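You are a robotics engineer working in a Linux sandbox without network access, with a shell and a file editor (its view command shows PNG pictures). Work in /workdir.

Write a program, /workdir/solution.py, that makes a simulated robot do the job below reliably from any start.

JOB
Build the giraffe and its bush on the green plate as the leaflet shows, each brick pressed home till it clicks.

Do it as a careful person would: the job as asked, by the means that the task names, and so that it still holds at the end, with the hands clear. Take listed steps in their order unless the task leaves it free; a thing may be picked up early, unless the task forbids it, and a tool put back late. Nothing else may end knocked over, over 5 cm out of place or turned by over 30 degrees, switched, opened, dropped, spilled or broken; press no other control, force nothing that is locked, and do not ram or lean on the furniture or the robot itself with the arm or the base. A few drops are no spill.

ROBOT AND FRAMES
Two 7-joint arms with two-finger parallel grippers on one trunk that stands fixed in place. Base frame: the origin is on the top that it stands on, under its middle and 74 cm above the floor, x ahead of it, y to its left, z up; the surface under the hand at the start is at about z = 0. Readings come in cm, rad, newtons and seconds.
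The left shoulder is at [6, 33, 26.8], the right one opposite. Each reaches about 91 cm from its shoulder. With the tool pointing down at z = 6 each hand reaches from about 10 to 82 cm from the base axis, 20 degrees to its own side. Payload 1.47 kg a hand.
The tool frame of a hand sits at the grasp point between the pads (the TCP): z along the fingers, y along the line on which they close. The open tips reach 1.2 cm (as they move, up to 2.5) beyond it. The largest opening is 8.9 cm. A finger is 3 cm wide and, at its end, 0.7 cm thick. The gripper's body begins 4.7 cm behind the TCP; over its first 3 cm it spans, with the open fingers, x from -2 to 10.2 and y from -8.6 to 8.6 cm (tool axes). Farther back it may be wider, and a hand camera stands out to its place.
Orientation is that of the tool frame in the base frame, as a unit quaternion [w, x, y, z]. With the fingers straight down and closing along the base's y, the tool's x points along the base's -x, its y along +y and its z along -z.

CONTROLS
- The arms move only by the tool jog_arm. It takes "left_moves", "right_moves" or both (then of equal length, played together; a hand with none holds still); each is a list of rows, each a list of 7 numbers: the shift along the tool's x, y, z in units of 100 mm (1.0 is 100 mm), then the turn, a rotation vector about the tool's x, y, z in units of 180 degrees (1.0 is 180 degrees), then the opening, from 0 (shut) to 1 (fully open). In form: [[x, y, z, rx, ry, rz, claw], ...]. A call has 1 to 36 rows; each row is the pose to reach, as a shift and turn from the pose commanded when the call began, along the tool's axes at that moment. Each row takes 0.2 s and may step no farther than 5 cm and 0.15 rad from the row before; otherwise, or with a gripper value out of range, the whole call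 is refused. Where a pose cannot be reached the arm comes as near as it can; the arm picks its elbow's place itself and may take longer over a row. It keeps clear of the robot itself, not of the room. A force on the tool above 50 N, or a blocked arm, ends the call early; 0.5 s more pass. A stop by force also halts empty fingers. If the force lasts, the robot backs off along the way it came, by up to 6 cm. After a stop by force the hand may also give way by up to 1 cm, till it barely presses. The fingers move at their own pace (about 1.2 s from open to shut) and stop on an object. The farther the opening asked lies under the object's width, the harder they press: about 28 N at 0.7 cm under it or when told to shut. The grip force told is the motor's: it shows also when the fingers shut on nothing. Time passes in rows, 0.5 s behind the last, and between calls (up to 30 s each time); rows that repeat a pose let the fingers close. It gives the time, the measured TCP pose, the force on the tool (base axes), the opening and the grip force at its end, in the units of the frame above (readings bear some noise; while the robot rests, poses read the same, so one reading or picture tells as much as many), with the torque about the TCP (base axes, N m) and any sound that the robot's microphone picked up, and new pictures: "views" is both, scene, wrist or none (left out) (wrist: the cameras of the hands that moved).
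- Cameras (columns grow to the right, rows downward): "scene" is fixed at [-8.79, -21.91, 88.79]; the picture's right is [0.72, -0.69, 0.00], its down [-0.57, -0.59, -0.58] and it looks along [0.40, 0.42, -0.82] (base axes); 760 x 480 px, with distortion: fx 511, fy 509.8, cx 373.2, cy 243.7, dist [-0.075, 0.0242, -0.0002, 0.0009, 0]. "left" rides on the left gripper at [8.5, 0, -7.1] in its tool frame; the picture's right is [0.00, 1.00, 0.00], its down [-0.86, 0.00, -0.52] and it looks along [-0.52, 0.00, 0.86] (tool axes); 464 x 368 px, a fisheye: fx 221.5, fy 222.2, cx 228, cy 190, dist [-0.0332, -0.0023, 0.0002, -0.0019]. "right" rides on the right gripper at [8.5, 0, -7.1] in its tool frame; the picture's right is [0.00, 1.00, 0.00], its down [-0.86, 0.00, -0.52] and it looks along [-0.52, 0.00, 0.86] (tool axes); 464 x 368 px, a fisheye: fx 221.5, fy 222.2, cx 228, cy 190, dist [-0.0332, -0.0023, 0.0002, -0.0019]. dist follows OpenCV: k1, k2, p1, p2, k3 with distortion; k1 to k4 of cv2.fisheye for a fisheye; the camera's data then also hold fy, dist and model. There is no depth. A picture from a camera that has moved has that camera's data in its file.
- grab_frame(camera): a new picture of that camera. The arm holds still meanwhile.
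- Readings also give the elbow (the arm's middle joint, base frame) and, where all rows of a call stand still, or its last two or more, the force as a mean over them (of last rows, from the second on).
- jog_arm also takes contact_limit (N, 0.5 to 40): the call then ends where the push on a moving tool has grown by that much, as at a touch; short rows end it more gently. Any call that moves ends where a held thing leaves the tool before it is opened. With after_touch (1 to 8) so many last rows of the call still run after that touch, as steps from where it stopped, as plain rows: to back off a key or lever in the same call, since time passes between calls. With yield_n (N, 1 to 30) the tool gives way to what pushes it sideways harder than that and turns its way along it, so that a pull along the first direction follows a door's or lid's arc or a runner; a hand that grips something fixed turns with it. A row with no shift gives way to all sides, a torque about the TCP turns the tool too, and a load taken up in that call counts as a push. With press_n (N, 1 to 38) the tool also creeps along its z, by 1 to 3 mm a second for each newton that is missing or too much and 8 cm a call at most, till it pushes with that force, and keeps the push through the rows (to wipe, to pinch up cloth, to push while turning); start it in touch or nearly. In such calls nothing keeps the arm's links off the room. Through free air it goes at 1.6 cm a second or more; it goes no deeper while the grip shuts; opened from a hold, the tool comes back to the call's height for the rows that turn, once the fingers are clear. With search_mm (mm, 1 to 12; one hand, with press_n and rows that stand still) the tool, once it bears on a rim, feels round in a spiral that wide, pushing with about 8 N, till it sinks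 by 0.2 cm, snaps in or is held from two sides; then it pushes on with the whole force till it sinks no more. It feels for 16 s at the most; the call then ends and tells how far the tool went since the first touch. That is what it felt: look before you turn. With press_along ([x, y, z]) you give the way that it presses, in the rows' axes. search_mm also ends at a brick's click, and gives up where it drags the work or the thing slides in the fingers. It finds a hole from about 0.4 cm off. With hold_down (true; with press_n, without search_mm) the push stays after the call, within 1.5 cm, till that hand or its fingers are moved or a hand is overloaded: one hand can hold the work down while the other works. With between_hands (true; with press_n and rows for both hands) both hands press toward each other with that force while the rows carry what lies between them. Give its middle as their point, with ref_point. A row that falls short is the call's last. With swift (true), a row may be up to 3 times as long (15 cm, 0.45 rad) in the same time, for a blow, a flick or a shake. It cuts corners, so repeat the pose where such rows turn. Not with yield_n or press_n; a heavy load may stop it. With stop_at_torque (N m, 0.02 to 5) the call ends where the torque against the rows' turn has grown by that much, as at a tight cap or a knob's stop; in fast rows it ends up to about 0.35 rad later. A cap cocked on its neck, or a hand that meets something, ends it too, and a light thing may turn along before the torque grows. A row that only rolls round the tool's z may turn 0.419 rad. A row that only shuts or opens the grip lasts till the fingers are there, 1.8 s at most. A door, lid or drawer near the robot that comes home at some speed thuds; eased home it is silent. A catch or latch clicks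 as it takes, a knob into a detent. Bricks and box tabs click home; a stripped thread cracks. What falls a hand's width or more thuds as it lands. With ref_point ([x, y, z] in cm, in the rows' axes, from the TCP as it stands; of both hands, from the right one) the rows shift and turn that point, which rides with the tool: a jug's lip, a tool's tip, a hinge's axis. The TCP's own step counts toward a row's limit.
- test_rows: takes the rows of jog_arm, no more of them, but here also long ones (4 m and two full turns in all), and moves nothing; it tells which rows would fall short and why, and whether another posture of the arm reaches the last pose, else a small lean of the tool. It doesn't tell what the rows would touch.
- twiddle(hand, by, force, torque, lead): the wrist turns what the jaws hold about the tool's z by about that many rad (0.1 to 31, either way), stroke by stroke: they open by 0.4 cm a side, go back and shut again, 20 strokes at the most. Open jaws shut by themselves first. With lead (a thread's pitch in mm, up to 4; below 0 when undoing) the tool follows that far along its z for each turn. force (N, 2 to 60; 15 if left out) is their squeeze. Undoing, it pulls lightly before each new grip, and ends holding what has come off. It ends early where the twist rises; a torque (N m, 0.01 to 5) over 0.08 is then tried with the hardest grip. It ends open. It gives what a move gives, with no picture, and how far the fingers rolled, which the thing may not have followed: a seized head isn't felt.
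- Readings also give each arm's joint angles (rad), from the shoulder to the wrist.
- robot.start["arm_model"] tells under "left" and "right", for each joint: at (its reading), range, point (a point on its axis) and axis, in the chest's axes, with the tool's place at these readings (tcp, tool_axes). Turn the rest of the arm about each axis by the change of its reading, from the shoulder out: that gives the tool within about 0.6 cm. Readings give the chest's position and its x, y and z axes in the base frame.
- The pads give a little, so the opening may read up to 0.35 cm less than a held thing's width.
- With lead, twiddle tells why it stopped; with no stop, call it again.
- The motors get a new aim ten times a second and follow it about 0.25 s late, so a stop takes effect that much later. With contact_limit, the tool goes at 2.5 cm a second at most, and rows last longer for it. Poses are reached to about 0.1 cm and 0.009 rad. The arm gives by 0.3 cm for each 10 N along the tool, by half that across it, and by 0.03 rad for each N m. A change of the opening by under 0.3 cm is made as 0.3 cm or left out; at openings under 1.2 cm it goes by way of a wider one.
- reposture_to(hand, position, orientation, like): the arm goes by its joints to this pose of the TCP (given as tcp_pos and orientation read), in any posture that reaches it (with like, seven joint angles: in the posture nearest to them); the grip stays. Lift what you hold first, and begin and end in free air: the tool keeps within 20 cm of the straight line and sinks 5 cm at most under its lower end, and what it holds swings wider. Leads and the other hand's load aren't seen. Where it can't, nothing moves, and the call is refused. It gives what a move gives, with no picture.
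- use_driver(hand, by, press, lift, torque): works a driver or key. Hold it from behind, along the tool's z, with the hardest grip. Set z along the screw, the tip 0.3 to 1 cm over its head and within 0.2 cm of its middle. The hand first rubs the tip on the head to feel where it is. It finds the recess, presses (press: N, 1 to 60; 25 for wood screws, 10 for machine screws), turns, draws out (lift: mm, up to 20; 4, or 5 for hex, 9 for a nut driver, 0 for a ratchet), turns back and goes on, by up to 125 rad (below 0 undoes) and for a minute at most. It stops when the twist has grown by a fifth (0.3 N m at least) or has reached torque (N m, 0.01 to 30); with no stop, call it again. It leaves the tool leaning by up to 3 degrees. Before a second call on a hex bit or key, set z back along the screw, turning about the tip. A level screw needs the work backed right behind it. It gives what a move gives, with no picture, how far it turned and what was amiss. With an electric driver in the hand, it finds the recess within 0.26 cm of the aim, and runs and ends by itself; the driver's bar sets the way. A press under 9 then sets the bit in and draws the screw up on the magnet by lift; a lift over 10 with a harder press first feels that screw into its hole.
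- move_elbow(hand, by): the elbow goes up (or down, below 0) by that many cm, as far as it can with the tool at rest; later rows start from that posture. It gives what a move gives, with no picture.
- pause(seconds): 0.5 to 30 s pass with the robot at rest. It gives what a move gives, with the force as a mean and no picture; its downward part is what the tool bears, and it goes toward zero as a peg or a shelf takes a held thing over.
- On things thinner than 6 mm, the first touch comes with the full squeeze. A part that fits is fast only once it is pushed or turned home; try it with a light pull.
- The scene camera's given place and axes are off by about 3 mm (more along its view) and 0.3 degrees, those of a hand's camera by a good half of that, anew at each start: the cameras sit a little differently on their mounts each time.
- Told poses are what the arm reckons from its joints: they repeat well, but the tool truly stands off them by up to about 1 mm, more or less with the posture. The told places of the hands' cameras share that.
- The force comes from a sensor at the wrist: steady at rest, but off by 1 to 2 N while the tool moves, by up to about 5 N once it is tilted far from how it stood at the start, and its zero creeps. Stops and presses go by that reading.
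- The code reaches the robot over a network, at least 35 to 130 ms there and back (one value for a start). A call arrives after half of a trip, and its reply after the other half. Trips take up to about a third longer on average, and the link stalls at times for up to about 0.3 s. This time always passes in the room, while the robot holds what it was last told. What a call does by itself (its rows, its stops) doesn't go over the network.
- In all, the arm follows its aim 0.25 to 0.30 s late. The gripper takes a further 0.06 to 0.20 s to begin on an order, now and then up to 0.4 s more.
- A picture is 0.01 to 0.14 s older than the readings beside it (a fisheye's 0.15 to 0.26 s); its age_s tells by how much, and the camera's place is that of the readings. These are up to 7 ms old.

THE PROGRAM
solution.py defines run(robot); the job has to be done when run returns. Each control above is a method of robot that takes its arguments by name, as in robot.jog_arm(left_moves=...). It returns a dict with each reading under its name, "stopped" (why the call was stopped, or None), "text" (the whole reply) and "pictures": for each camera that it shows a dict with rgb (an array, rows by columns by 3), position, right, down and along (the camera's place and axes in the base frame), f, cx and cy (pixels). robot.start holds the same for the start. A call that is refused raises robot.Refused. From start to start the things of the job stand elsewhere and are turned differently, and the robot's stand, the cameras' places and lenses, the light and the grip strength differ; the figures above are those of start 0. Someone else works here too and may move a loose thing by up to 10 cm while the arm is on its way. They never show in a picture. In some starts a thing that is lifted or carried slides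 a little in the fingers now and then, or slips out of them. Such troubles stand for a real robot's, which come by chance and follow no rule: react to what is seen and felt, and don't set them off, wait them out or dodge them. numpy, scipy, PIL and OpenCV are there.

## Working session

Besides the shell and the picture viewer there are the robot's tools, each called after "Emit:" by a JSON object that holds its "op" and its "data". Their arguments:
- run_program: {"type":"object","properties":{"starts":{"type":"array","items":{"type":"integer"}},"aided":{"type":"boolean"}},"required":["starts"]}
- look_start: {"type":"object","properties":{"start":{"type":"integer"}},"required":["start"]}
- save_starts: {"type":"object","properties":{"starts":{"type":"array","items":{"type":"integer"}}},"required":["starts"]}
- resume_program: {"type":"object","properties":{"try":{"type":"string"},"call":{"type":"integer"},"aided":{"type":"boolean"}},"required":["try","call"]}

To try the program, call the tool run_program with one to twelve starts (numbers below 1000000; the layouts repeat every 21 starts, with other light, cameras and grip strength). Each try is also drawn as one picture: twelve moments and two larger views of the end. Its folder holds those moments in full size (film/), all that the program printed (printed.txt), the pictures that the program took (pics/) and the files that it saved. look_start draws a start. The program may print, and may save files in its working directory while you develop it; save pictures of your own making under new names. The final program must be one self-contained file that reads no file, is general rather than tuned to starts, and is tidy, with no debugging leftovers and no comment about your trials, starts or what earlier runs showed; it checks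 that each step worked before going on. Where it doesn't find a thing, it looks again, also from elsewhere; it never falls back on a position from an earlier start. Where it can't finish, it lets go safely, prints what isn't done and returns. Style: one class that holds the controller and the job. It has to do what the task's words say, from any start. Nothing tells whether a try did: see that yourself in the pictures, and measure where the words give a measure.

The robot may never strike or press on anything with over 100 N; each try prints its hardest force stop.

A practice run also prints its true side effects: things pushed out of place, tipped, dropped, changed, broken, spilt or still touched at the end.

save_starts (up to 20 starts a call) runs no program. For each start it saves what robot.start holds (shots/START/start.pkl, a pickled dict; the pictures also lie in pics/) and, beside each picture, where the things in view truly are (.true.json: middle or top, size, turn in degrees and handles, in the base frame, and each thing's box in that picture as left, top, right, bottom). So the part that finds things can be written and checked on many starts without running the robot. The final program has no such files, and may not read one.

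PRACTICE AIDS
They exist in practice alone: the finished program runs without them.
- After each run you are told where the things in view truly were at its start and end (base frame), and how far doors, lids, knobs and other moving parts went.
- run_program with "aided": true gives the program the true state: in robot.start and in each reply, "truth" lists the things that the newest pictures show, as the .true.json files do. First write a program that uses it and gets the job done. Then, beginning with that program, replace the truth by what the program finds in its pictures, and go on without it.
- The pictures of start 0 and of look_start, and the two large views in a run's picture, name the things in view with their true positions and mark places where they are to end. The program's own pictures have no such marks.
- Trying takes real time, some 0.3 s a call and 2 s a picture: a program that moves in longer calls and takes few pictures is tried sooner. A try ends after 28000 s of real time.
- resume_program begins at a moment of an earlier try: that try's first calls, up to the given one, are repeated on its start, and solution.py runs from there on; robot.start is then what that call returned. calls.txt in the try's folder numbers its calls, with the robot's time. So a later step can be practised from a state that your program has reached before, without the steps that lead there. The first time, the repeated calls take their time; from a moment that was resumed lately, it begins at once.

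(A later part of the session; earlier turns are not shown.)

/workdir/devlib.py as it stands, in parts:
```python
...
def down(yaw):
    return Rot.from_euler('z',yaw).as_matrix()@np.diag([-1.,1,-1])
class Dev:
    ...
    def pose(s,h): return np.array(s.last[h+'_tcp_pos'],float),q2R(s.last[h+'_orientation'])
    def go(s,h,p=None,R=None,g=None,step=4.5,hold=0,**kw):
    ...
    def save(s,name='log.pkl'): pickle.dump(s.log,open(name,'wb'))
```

View /workdir/v/mos.png

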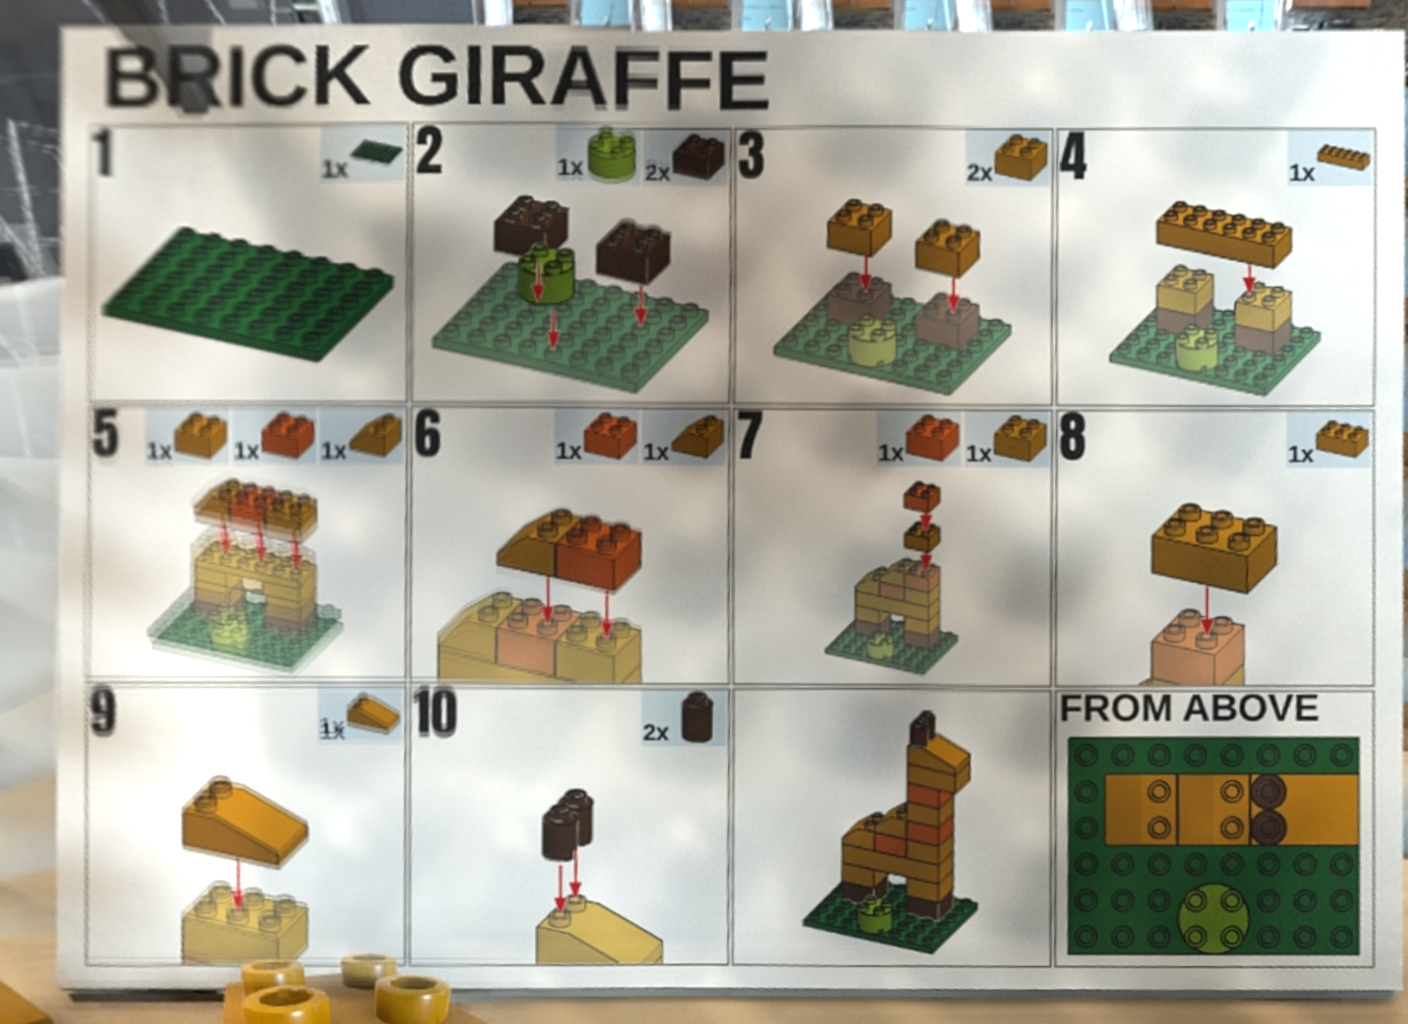

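View /workdir/v/leafs0.png

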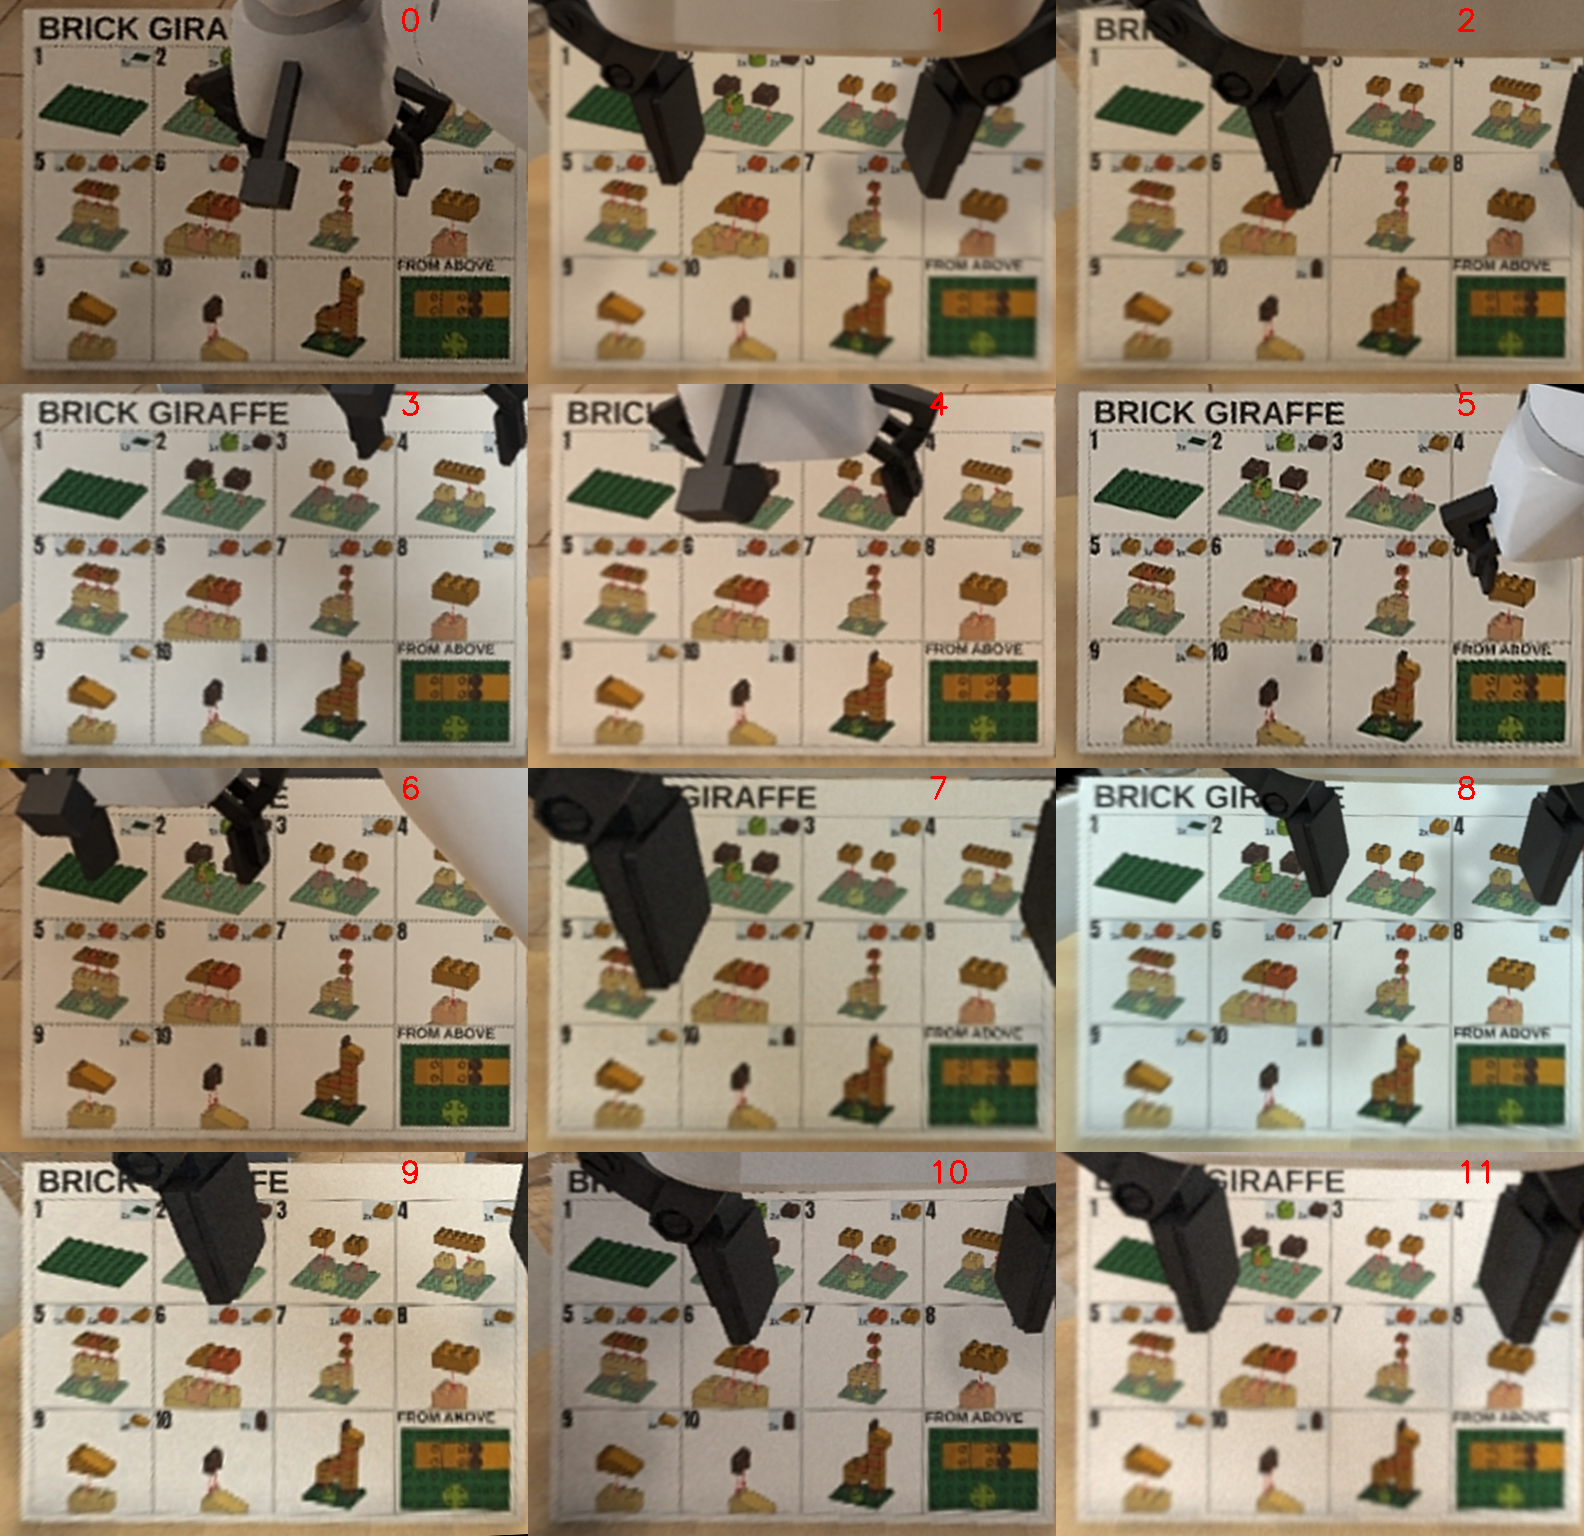

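View /workdir/v/leafs1.png

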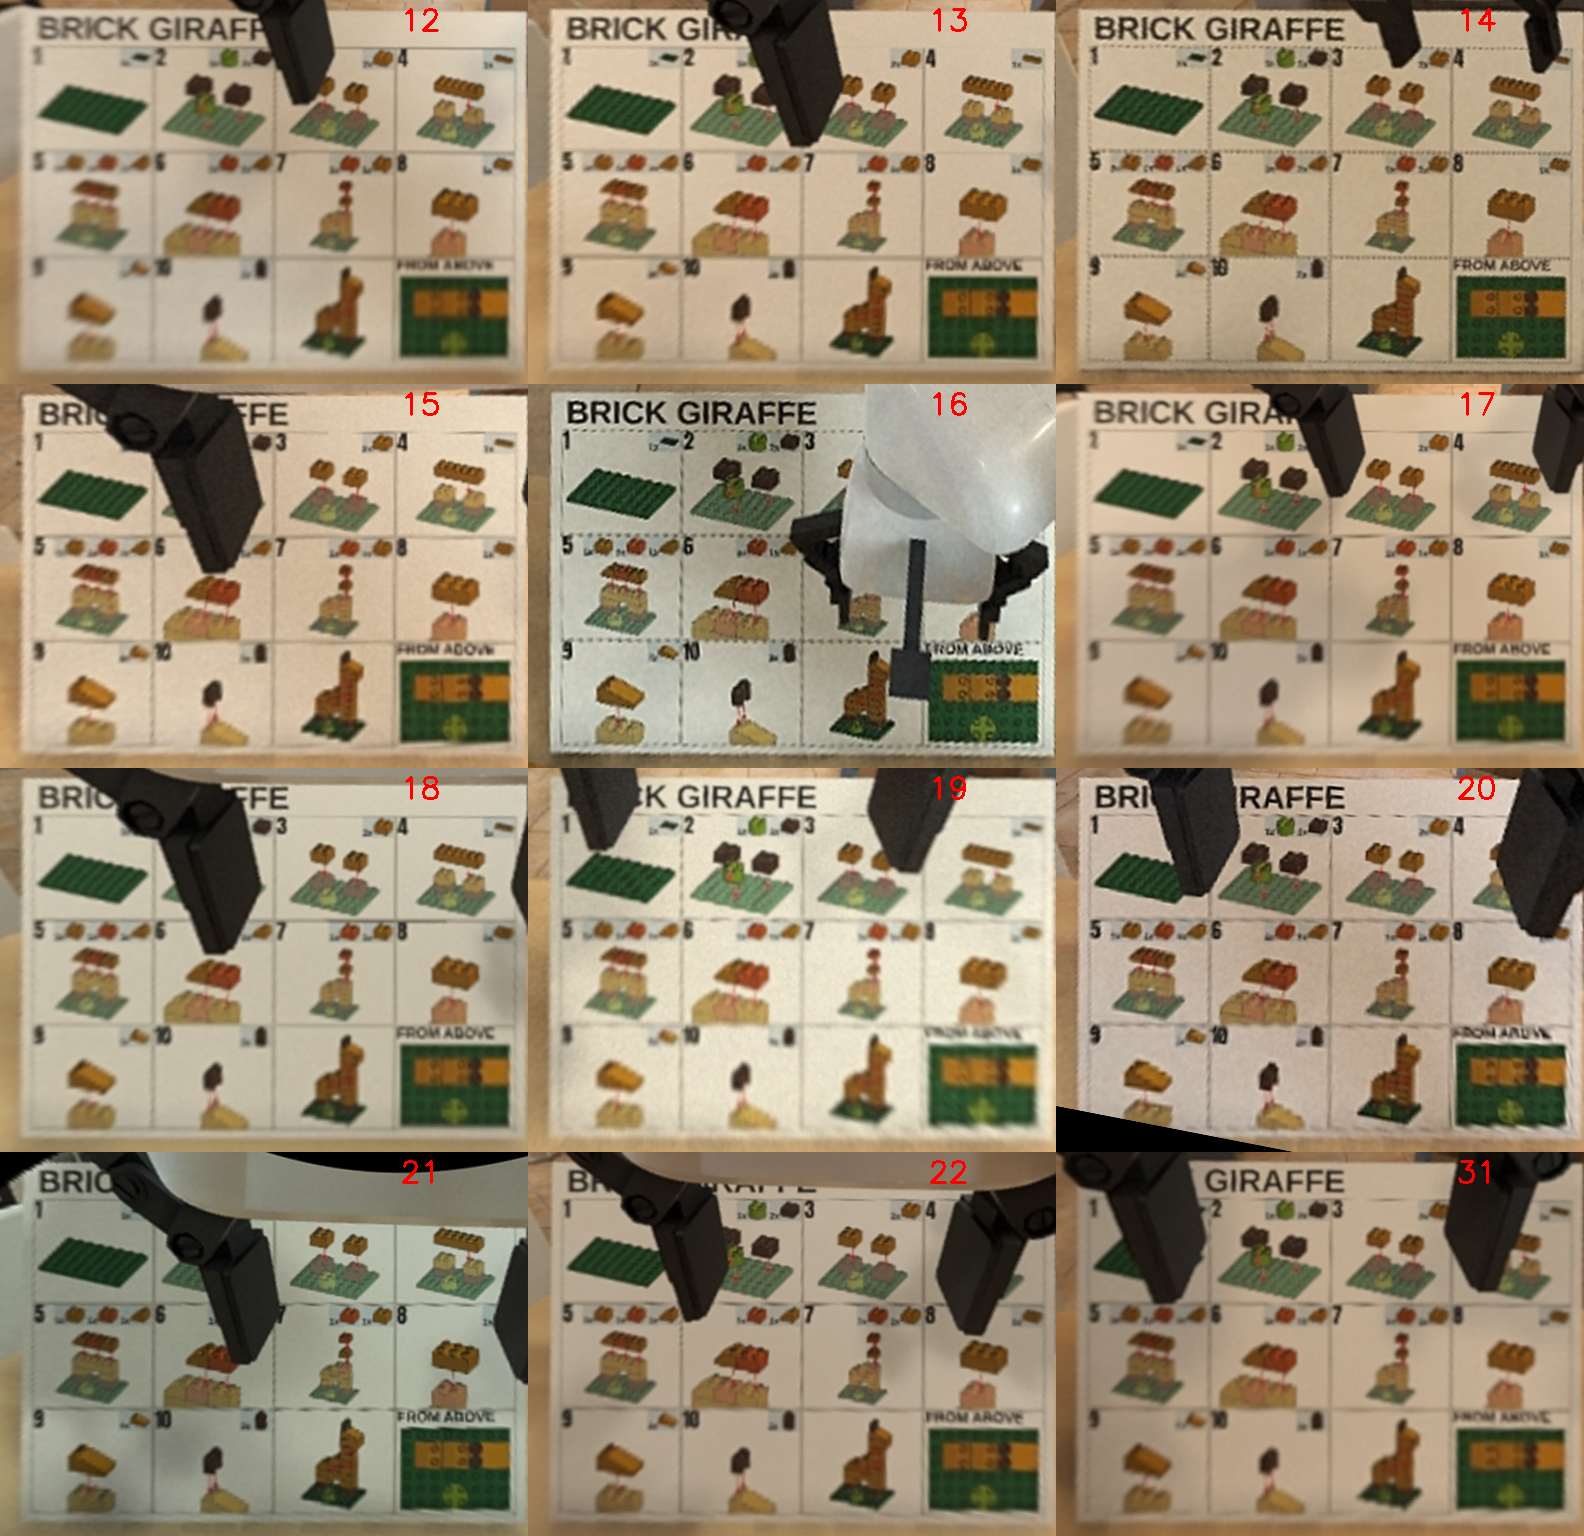

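```bash
cd /workdir; cat >> devlib.py <<'E'
def show(tag,r,h):
    extra=[l for l in r['text'].split('\n') if not l.startswith(('left','right','chest','clock'))]
    print(tag,r.get('clock'),r[h+'_tcp_pos'],'F',r[h+'_force'],'T',r[h+'_wrist_torque'],'gap',r[h+'_finger_gap'],r[h+'_gripper_force'],'q',r[h+'_joint angles'],r['stopped'],extra)
def near(r,p):
    return min(r['truth'],key=lambda t:np.linalg.norm(np.array(t['centre'])-p))
E
cat > e2.py <<'E'
def run(robot):
    D=Dev(robot); h='left'
    D.go('right',[45,7,35]);D.go('right',[35,-30,35])
    t=robot.test_rows(left_moves=[[-2,-3,0,0,0,0,1],[-1,-4,2.7,0,0,0,1],[0,-4,2.7,0,0,0,1]]); print(t)
    t=robot.test_rows(left_moves=[[-2,-3,0,0,0,0,1]]); print(t)
    t=robot.test_rows(left_moves=[[-2,-3,0,0,0,0,1],[-2,-3,0,0,0,0.9,1]]); print(t)
    t=robot.test_rows(left_moves=[[-2,-3,0,0,0,0,1],[-2,-3,0,0,0,-0.9,1]]); print(t)
    r=D.go(h,[30,55,30],down(np.radians(110)),hold=2,views='both'); show('a',r,h)
    r=D.go(h,[27,42,25],down(np.radians(180)),hold=2,views='both'); show('a',r,h)
    pc=np.array([25.8,13.6,0]);pa=np.radians(16);Rp=Rot.from_euler('z',pa).as_matrix()
    for b,yaw,cell,lev,py in (([28.9,44.7],-134,(-3.2,1.6),0,196),([21.9,37.2],175,(3.2,1.6),0,106),([34.4,34.4],147,(3.2,1.6),1,106)):
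        R=down(np.radians(yaw))
        r=D.go(h,[*b,12],R,g=0.52,hold=2,views='wrist'); show('above',r,h)
        r=D.go(h,[*b,6],R,hold=2,views='wrist'); show('low',r,h)
        r=D.go(h,[*b,3.05],R,step=1,contact_limit=8,views='wrist'); show('down',r,h)
        r=D.go(h,g=0); show('shut',r,h)
        r=D.go(h,[*b,12],R,hold=2,views='wrist'); show('lift',r,h); print(near(r,[*b,10]))
        t=pc+Rp@[*cell,0]; R=down(np.radians(py)); z=0.64+1.92*lev+3.05
        r=D.go(h,t+[0,0,12],R,hold=2,views='wrist'); show('over',r,h)
        r=D.go(h,t+[0,0,z+1],R,hold=2,views='wrist'); show('hover',r,h); print(near(r,t+[0,0,z-1]))
        for dz in np.arange(0.6,-1.0,-0.1):
            r=D.go(h,t+[0,0,z+dz],R,hold=2); show('dz %.1f'%dz,r,h)
            if r[h+'_force'][2]>36: break
        r=D.go(h,hold=1,views='wrist');print(near(r,t+[0,0,z-2]),r['truth'][0])
        r=D.go(h,t+[0,0,z-.1],R); show('relax',r,h)
        r=D.go(h,g=.52); show('open',r,h)
        r=D.go(h,t+[0,0,14],R,hold=2,views='both'); show('up',r,h);print(near(r,t+[0,0,z-2]),r['truth'][0])
    D.save()
E
cat devlib.py e2.py > solution.py
```

```text
(no output)
```

Emit:
{"op": "run_program", "data": {"starts": [1], "aided": true}}

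```text
start 1: the program ran to its end; ended at 115 s after 89 calls; force stops 0; side effects: none; picture: runs/005_start1/film.png
truly, at the start (base frame, cm): green base plate middle [25.8, 13.6, 0.5], turned 16.0 degrees; brown two-by-two brick middle [21.9, 37.2, 1.2], turned 85.0 degrees; brown two-by-two brick middle [28.9, 44.7, 1.2], turned -134.0 degrees; light green round brick middle [28.3, 51.6, 1.2], turned 163.0 degrees; yellow two-by-two brick middle [34.4, 34.4, 1.2], turned 57.0 degrees; yellow two-by-two brick middle [43.8, 45.5, 1.2], turned -173.0 degrees; yellow two-by-six brick middle [23.6, -5.1, 1.2], turned -7.0 degrees; yellow two-by-two sloped brick middle [42.3, 37.7, 1.2], turned -79.0 degrees; orange two-by-two brick middle [35.5, 43.8, 1.2], turned 170.0 degrees; yellow two-by-two brick middle [23.5, 46.5, 1.2], turned -90.0 degrees; yellow two-by-two sloped brick middle [18.2, 42.3, 1.2], turned 96.0 degrees; orange two-by-two brick middle [28.1, 29.9, 1.2], turned 140.0 degrees; yellow two-by-two brick middle [20.4, 51.6, 1.2], turned 81.0 degrees; orange two-by-two brick middle [15.4, 34.5, 1.2], turned -76.0 degrees; yellow two-by-three brick middle [20.9, -12.3, 1.2], turned -91.0 degrees; yellow two-by-three sloped brick middle [29.8, -19.0, 1.2], turned -20.0 degrees
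truly, at the end (base frame, cm): green base plate middle [25.8, 13.6, 0.5], turned 16.0 degrees; brown two-by-two brick middle [21.9, 37.2, 1.2], turned 85.0 degrees; brown two-by-two brick middle [28.9, 44.7, 1.2], turned -134.0 degrees; light green round brick middle [28.3, 51.6, 1.2], turned 163.0 degrees; yellow two-by-two brick middle [34.4, 34.4, 1.2], turned 57.0 degrees; yellow two-by-two brick middle [43.8, 45.5, 1.2], turned -173.0 degrees; yellow two-by-six brick middle [23.6, -5.1, 1.2], turned -7.0 degrees; yellow two-by-two sloped brick middle [42.3, 37.7, 1.2], turned -79.0 degrees; orange two-by-two brick middle [35.5, 43.8, 1.2], turned 170.0 degrees; yellow two-by-two brick middle [23.5, 46.5, 1.2], turned -90.0 degrees; yellow two-by-two sloped brick middle [18.2, 42.3, 1.2], turned 96.0 degrees; orange two-by-two brick middle [28.1, 29.9, 1.2], turned 140.0 degrees; yellow two-by-two brick middle [20.4, 51.6, 1.2], turned 81.0 degrees; orange two-by-two brick middle [15.4, 34.5, 1.2], turned -76.0 degrees; yellow two-by-three brick middle [20.9, -12.3, 1.2], turned -91.0 degrees; yellow two-by-three sloped brick middle [29.8, -19.0, 1.2], turned -20.0 degrees
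8 [1.6, 60.99, 28.22] F [-0.5, 0.0, 0.2] T [0.0, -0.07, 0.01] gap 0.0 16.5 q [-2.176, -0.724, 0.335, 2.463, 0.222, 1.386, 1.19] None ['head pan, tilt: [0.199, 1.07]']
dz -0.3 103.0 [1.58, 60.98, 28.09] F [-0.5, 0.0, 0.3] T [0.0, -0.07, 0.01] gap 0.0 15.9 q [-2.176, -0.724, 0.335, 2.466, 0.222, 1.382, 1.19] None ['head pan, tilt: [0.199, 1.07]']
dz -0.4 104.2 [1.6, 60.99, 28.01] F [-0.3, 0.0, 0.3] T [0.0, -0.05, 0.01] gap 0.0 15.8 q [-2.175, -0.724, 0.337, 2.468, 0.222, 1.379, 1.19] None ['head pan, tilt: [0.199, 1.07]']
dz -0.5 105.3 [1.59, 60.97, 27.9] F [-0.3, 0.1, 0.2] T [-0.02, -0.05, 0.01] gap 0.0 15.5 q [-2.175, -0.724, 0.337, 2.471, 0.222, 1.377, 1.19] None ['head pan, tilt: [0.199, 1.07]']
dz -0.6 106.5 [1.62, 60.97, 27.8] F [-0.3, 0.1, 0.3] T [-0.02, -0.04, 0.01] gap 0.0 15.7 q [-2.175, -0.724, 0.337, 2.475, 0.222, 1.374, 1.19] None ['head pan, tilt: [0.199, 1.07]']
dz -0.7 107.7 [1.57, 60.98, 27.71] F [-0.2, 0.2, 0.1] T [-0.03, -0.03, 0.0] gap 0.0 16.5 q [-2.173, -0.724, 0.337, 2.477, 0.223, 1.37, 1.19] None ['head pan, tilt: [0.199, 1.07]']
dz -0.8 108.8 [1.58, 60.98, 27.59] F [-0.3, 0.1, 0.1] T [-0.01, -0.05, 0.01] gap 0.0 15.4 q [-2.173, -0.724, 0.337, 2.48, 0.223, 1.368, 1.19] None ['head pan, tilt: [0.199, 1.07]']
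dz -0.9 110.0 [1.59, 60.98, 27.48] F [-0.5, 0.0, 0.2] T [0.0, -0.07, 0.01] gap 0.0 15.9 q [-2.173, -0.724, 0.339, 2.484, 0.223, 1.365, 1.19] None ['head pan, tilt: [0.199, 1.07]']
{'name': 'green base plate', 'centre': [25.8, 13.6, 0.5], 'size': [12.8, 9.6, 1.1], 'yaw': 16.0, 'tilt': 0, 'foot_top_z': [0.0, 1.1]} {'name': 'green base plate', 'centre': [25.8, 13.6, 0.5], 'size': [12.8, 9.6, 1.1], 'yaw': 16.0, 'tilt': 0, 'foot_top_z': [0.0, 1.1]}
relax 111.8 [1.59, 60.96, 28.35] F [-0.2, 0.1, -0.1] T [0.0, -0.04, 0.0] gap 0.0 15.4 q [-2.171, -0.724, 0.332, 2.461, 0.218, 1.388, 1.192] None ['head pan, tilt: [0.199, 1.07]']
open 113.4 [1.59, 60.96, 28.32] F [-0.2, 0.1, -0.1] T [-0.02, -0.04, 0.0] gap 4.64 0.0 q [-2.171, -0.724, 0.332, 2.461, 0.218, 1.388, 1.192] None ['head pan, tilt: [0.199, 1.07]']
up 114.8 [1.58, 60.99, 36.83] F [-0.4, 0.1, -0.1] T [-0.01, -0.06, 0.0] gap 4.64 0.0 q [-2.196, -0.682, 0.3, 2.194, 0.185, 1.613, 1.199] None ['head pan, tilt: [0.199, 1.07]']
{'name': 'green base plate', 'centre': [25.8, 13.6, 0.5], 'size': [12.8, 9.6, 1.1], 'yaw': 16.0, 'tilt': 0, 'foot_top_z': [0.0, 1.1]} {'name': 'green base plate', 'centre': [25.8, 13.6, 0.5], 'size': [12.8, 9.6, 1.1], 'yaw': 16.0, 'tilt': 0, 'foot_top_z': [0.0, 1.1]}
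```

```bash
cd /workdir; head -14 runs/005_start1/printed.txt | cut -c1-1200
```

```text
{'stopped': None, 'text': "left hand would fall short: row 2, 3 (row 2: the arm would meet the robot's body; short by 13.5 cm and 0.0 rad; no clear posture reaches the last pose from here)", 'left hand would fall short': "row 2, 3 (row 2: the arm would meet the robot's body; short by 13.5 cm and 0.0 rad; no clear posture reaches the last pose from here)", 'truth': [{'name': 'green base plate', 'centre': [25.8, 13.6, 0.5], 'size': [12.8, 9.6, 1.1], 'yaw': 16.0, 'tilt': 0, 'foot_top_z': [0.0, 1.1]}, {'name': 'brown two-by-two brick', 'centre': [21.9, 37.2, 1.2], 'size': [3.2, 3.2, 2.3], 'yaw': 85.0, 'tilt': 0, 'foot_top_z': [0.0, 2.3]}, {'name': 'brown two-by-two brick', 'centre': [28.9, 44.7, 1.2], 'size': [3.2, 3.2, 2.3], 'yaw': -134.0, 'tilt': 0, 'foot_top_z': [0.0, 2.3]}, {'name': 'light green round brick', 'centre': [28.3, 51.6, 1.2], 'size': [3.2, 3.2, 2.3], 'yaw': 163.0, 'tilt': 0, 'foot_top_z': [0.0, 2.3]}, {'name': 'yellow two-by-two brick', 'centre': [34.4, 34.4, 1.2], 'size': [3.2, 3.2, 2.3], 'yaw': 57.0, 'tilt': 0, 'foot_top_z': [0.0, 2.3]}, {'name': 'yellow two-by-two brick', 'centre': [43.8, 45.5, 1.2], 'size': [3.2, 3.2, 2.3], 'yaw': -173.0, 'tilt': 0, 'foot_top_z': [0
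{'stopped': None, 'text': 'every row is in reach', 'every row is in reach': '', 'truth': [{'name': 'green base plate', 'centre': [25.8, 13.6, 0.5], 'size': [12.8, 9.6, 1.1], 'yaw': 16.0, 'tilt': 0, 'foot_top_z': [0.0, 1.1]}, {'name': 'brown two-by-two brick', 'centre': [21.9, 37.2, 1.2], 'size': [3.2, 3.2, 2.3], 'yaw': 85.0, 'tilt': 0, 'foot_top_z': [0.0, 2.3]}, {'name': 'brown two-by-two brick', 'centre': [28.9, 44.7, 1.2], 'size': [3.2, 3.2, 2.3], 'yaw': -134.0, 'tilt': 0, 'foot_top_z': [0.0, 2.3]}, {'name': 'light green round brick', 'centre': [28.3, 51.6, 1.2], 'size': [3.2, 3.2, 2.3], 'yaw': 163.0, 'tilt': 0, 'foot_top_z': [0.0, 2.3]}, {'name': 'yellow two-by-two brick', 'centre': [34.4, 34.4, 1.2], 'size': [3.2, 3.2, 2.3], 'yaw': 57.0, 'tilt': 0, 'foot_top_z': [0.0, 2.3]}, {'name': 'yellow two-by-two brick', 'centre': [43.8, 45.5, 1.2], 'size': [3.2, 3.2, 2.3], 'yaw': -173.0, 'tilt': 0, 'foot_top_z': [0.0, 2.3]}, {'name': 'yellow two-by-six brick', 'centre': [23.6, -5.1, 1.2], 'size': [9.6, 3.2, 2.3], 'yaw': -7.0, 'tilt': 0, 'foot_top_z': [0.0, 2.3]}, {'name': 'yellow two-by-two sloped brick', 'centre': [42.3, 37.7, 1.2], 'size': [3.2, 3.2, 2.3], 'yaw': -79.0, 'tilt': 0, 'foo
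{'stopped': None, 'text': 'every row is in reach', 'every row is in reach': '', 'truth': [{'name': 'green base plate', 'centre': [25.8, 13.6, 0.5], 'size': [12.8, 9.6, 1.1], 'yaw': 16.0, 'tilt': 0, 'foot_top_z': [0.0, 1.1]}, {'name': 'brown two-by-two brick', 'centre': [21.9, 37.2, 1.2], 'size': [3.2, 3.2, 2.3], 'yaw': 85.0, 'tilt': 0, 'foot_top_z': [0.0, 2.3]}, {'name': 'brown two-by-two brick', 'centre': [28.9, 44.7, 1.2], 'size': [3.2, 3.2, 2.3], 'yaw': -134.0, 'tilt': 0, 'foot_top_z': [0.0, 2.3]}, {'name': 'light green round brick', 'centre': [28.3, 51.6, 1.2], 'size': [3.2, 3.2, 2.3], 'yaw': 163.0, 'tilt': 0, 'foot_top_z': [0.0, 2.3]}, {'name': 'yellow two-by-two brick', 'centre': [34.4, 34.4, 1.2], 'size': [3.2, 3.2, 2.3], 'yaw': 57.0, 'tilt': 0, 'foot_top_z': [0.0, 2.3]}, {'name': 'yellow two-by-two brick', 'centre': [43.8, 45.5, 1.2], 'size': [3.2, 3.2, 2.3], 'yaw': -173.0, 'tilt': 0, 'foot_top_z': [0.0, 2.3]}, {'name': 'yellow two-by-six brick', 'centre': [23.6, -5.1, 1.2], 'size': [9.6, 3.2, 2.3], 'yaw': -7.0, 'tilt': 0, 'foot_top_z': [0.0, 2.3]}, {'name': 'yellow two-by-two sloped brick', 'centre': [42.3, 37.7, 1.2], 'size': [3.2, 3.2, 2.3], 'yaw': -79.0, 'tilt': 0, 'foo
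{'stopped': None, 'text': "left hand would fall short: row 2 (row 2: the arm would meet the robot's body; short by 0.0 cm and 0.611 rad; another posture of the arm reaches the last pose)", 'left hand would fall short': "row 2 (row 2: the arm would meet the robot's body; short by 0.0 cm and 0.611 rad; another posture of the arm reaches the last pose)", 'truth': [{'name': 'green base plate', 'centre': [25.8, 13.6, 0.5], 'size': [12.8, 9.6, 1.1], 'yaw': 16.0, 'tilt': 0, 'foot_top_z': [0.0, 1.1]}, {'name': 'brown two-by-two brick', 'centre': [21.9, 37.2, 1.2], 'size': [3.2, 3.2, 2.3], 'yaw': 85.0, 'tilt': 0, 'foot_top_z': [0.0, 2.3]}, {'name': 'brown two-by-two brick', 'centre': [28.9, 44.7, 1.2], 'size': [3.2, 3.2, 2.3], 'yaw': -134.0, 'tilt': 0, 'foot_top_z': [0.0, 2.3]}, {'name': 'light green round brick', 'centre': [28.3, 51.6, 1.2], 'size': [3.2, 3.2, 2.3], 'yaw': 163.0, 'tilt': 0, 'foot_top_z': [0.0, 2.3]}, {'name': 'yellow two-by-two brick', 'centre': [34.4, 34.4, 1.2], 'size': [3.2, 3.2, 2.3], 'yaw': 57.0, 'tilt': 0, 'foot_top_z': [0.0, 2.3]}, {'name': 'yellow two-by-two brick', 'centre': [43.8, 45.5, 1.2], 'size': [3.2, 3.2, 2.3], 'yaw': -173.0, 'tilt': 0, 'foot_top_z': [0.0, 
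a 8.6 [29.95, 55.02, 29.97] F [-0.1, -0.2, 0.0] T [0.03, -0.01, 0.0] gap 8.89 0.0 q [-2.843, -1.721, 0.632, 2.149, 1.079, 2.423, 3.061] None ['head pan, tilt: [0.199, 1.07]']
a 9.6 [29.47, 52.95, 29.23] F [-0.1, 0.1, 0.3] T [-0.01, -0.02, 0.0] gap 8.89 0.0 q [-3.061, -1.908, 0.433, 2.173, 1.075, 2.67, 3.061] None ['head pan, tilt: [0.199, 1.07]']
above 10.9 [29.35, 52.92, 29.12] F [-0.1, 0.0, 0.1] T [0.0, -0.02, 0.01] gap 4.6 0.1 q [-3.06, -1.909, 0.435, 2.178, 1.073, 2.67, 3.063] None ['head pan, tilt: [0.199, 1.07]']
low 11.9 [29.16, 52.77, 26.14] F [0.2, 0.1, 0.0] T [-0.01, 0.02, 0.0] gap 4.6 0.1 q [-3.058, -2.012, 0.45, 2.26, 1.119, 2.693, 3.061] None ['head pan, tilt: [0.199, 1.07]']
down 12.7 [29.15, 52.8, 25.91] F [0.0, 0.1, -0.1] T [-0.01, 0.0, 0.0] gap 4.6 0.0 q [-3.056, -2.019, 0.452, 2.265, 1.124, 2.693, 3.063] None ['head pan, tilt: [0.199, 1.07]']
shut 14.2 [29.14, 52.8, 25.9] F [0.0, 0.1, -0.1] T [-0.01, 0.0, 0.0] gap 0.0 22.2 q [-3.056, -2.019, 0.452, 2.265, 1.124, 2.693, 3.065] None ['head pan, tilt: [0.199, 1.07]']
lift 15.6 [29.12, 52.87, 34.85] F [0.0, -0.1, -0.2] T [0.01, 0.0, 0.0] gap 0.0 23.2 q [-3.06, -1.71, 0.419, 2.016, 0.984, 2.642, 3.047] None ['head pan, tilt: [0.199, 1.07]']
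{'name': 'brown two-by-two brick', 'centre': [28.9, 44.7, 1.2], 'size': [3.2, 3.2, 2.3], 'yaw': -134.0, 'tilt': 0, 'foot_top_z': [0.0, 2.3]}
over 18.0 [1.54, 67.4, 34.77] F [0.1, -0.1, -0.1] T [0.02, 0.0, 0.0] gap 0.0 22.9 q [-3.061, -0.874, 0.841, 2.066, 0.611, 1.723, 2.382] None ['head pan, tilt: [0.199, 1.07]']
hover 19.4 [1.53, 67.39, 27.45] F [-0.2, -0.1, 0.1] T [0.02, -0.02, 0.01] gap 0.0 23.0 q [-2.866, -0.787, 0.871, 2.29, 0.572, 1.454, 2.477] None ['head pan, tilt: [0.199, 1.07]']
```

View /workdir/runs/005_start1/film.png

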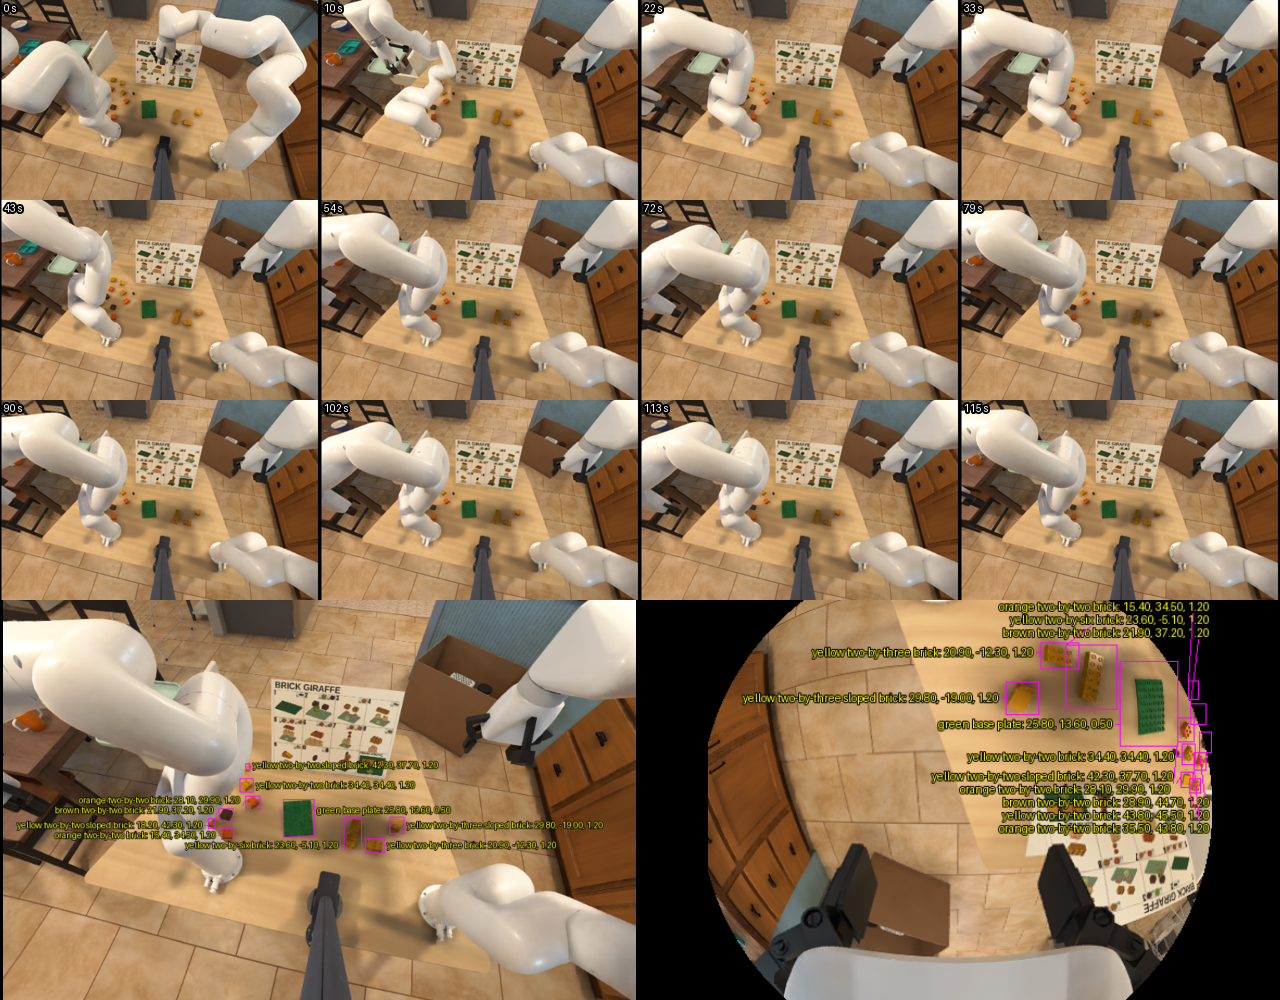

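```bash
cd /workdir; cat >> devlib.py <<'E'
SH={'left':np.array([6,33.,0]),'right':np.array([6,-33.,0])}
def wrap(a): return (a+np.pi)%(2*np.pi)-np.pi
def head(phi,pitch=0,roll=0):
    return down(phi+np.pi)@Rot.from_euler('y',pitch).as_matrix()@Rot.from_euler('x',roll).as_matrix()
def rows_of(D,h,poses,g=None):
    p0,R0=D.cmd[h]
    return [[float(x) for x in [*(R0.T@(p-p0)/10),*(Rot.from_matrix(R0.T@R).as_rotvec()/np.pi),D.grip[h] if g is None else g]] for p,R in poses]
def cyl(h,p,R):
    d=p-SH[h];az=np.arctan2(d[1],d[0]);return np.array([np.hypot(*d[:2]),az,p[2],wrap(np.arctan2(R[1,0],R[0,0])-az)])
def uncyl(h,c): return SH[h]+[c[0]*np.cos(c[1]),c[0]*np.sin(c[1]),c[2]],head(c[1]+c[3])
def fly(D,h,p,phi,g=None,**kw):
    a=cyl(h,*D.cmd[h]);b=cyl(h,np.array(p,float),head(phi))
    n=int(max(np.hypot(np.hypot(b[0]-a[0],b[2]-a[2]),abs(b[1]-a[1])*max(a[0],b[0]))/4,abs(b[1]+b[3]-a[1]-a[3])/.14))+1
    P=[uncyl(h,a+(b-a)*k/n) for k in list(range(1,n+1))+[n,n]]
    if g is not None: D.grip[h]=g
    while P:
        part,P=P[:36],P[36:]
        D.last=D.r.jog_arm(**{h+'_moves':rows_of(D,h,part)},**({} if P else kw)); D.log.append(D.last); D.cmd[h]=part[-1]
        if np.linalg.norm(D.pose(h)[0]-part[-1][0])>.5: print(D.last['text']); D.save(); raise RuntimeError('short')
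    return D.last
E
cat > e2.py <<'E'
def run(robot):
    D=Dev(robot); h='left'
    fly(D,'right',[45,7,35],np.pi);fly(D,'right',[35,-30,35],np.pi/2)
    r=fly(D,h,[36,50,30],np.radians(30),views='both'); show('a',r,h)
    az=np.radians(30)
    for z in (3,12,20,30):
      for psi in (0,45,90,135,160,-45,-90,-135,-160):
        ps=np.radians(psi)
        P=[uncyl(h,[35,az,30,ps/2]),uncyl(h,[35,az,30,ps])]+[uncyl(h,[r,az,z,ps]) for r in range(33,5,-1)]
        t=robot.test_rows(left_moves=rows_of(D,h,P,.5))['text']
        k=int(t.split('row ')[1].split(',')[0].split(' ')[0]) if 'short' in t else 0
        print(z,psi,'rmin',33-(k-3)+1,t[t.find('('):])
    for tilt in (10,20,30,45):
      for psi in (0,45,90,-45,-90):
        ps=np.radians(psi); T=Rot.from_rotvec(np.radians(tilt)*np.array([-np.sin(az),np.cos(az),0])).as_matrix()
        P=[uncyl(h,[35,az,30,ps/2]),uncyl(h,[35,az,30,ps])]+[(uncyl(h,[r,az,3,ps])[0],T@head(az+ps)) for r in range(33,5,-1)]
        t=robot.test_rows(left_moves=rows_of(D,h,P,.5))['text']
        k=int(t.split('row ')[1].split(',')[0].split(' ')[0]) if 'short' in t else 0
        print('tilt',tilt,psi,'rmin',33-(k-3)+1,t[t.find('('):])
    pc=np.array([25.8,13.6,0]);pa=np.radians(16);Rp=Rot.from_euler('z',pa).as_matrix()
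    for b,yaw,cell,lev,py in (([28.9,44.7],46,(-3.2,1.6),0,16),([34.4,34.4],-33,(3.2,1.6),0,-74),([35.5,43.8],-10,(3.2,1.6),1,-74)):
        ph=np.radians(yaw); R=head(ph)
        r=fly(D,h,[*b,12],ph,g=0.52,views='wrist'); show('above',r,h)
        r=D.go(h,[*b,6],R,hold=2,views='wrist'); show('low',r,h)
        r=D.go(h,[*b,3.05],R,step=1,contact_limit=8,views='wrist'); show('down',r,h)
        r=D.go(h,g=0); show('shut',r,h)
        r=D.go(h,[*b,12],R,hold=2,views='wrist'); show('lift',r,h); print(near(r,[*b,10]))
        t=pc+Rp@[*cell,0]; ph=np.radians(py); R=head(ph); z=0.64+1.92*lev+3.05
        r=fly(D,h,t+[0,0,12],ph,views='wrist'); show('over',r,h)
        r=D.go(h,t+[0,0,z+1],R,hold=2,views='wrist'); show('hover',r,h); print(near(r,t+[0,0,z-1]))
        for dz in np.arange(0.6,-1.3,-0.15):
            r=D.go(h,t+[0,0,z+dz],R,hold=2); show('dz %.2f'%dz,r,h)
            if r[h+'_force'][2]>34: break
        r=D.go(h,hold=1,views='wrist');print(near(r,t+[0,0,z-2]),r['truth'][0])
        r=D.go(h,t+[0,0,z-.1],R); show('relax',r,h)
        r=D.go(h,g=.52); show('open',r,h)
        r=D.go(h,t+[0,0,14],R,hold=2,views='both'); show('up',r,h);print(near(r,t+[0,0,z-2]),r['truth'][0])
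    D.save()
E
cat devlib.py e2.py > solution.py
```

```text
(no output)
```

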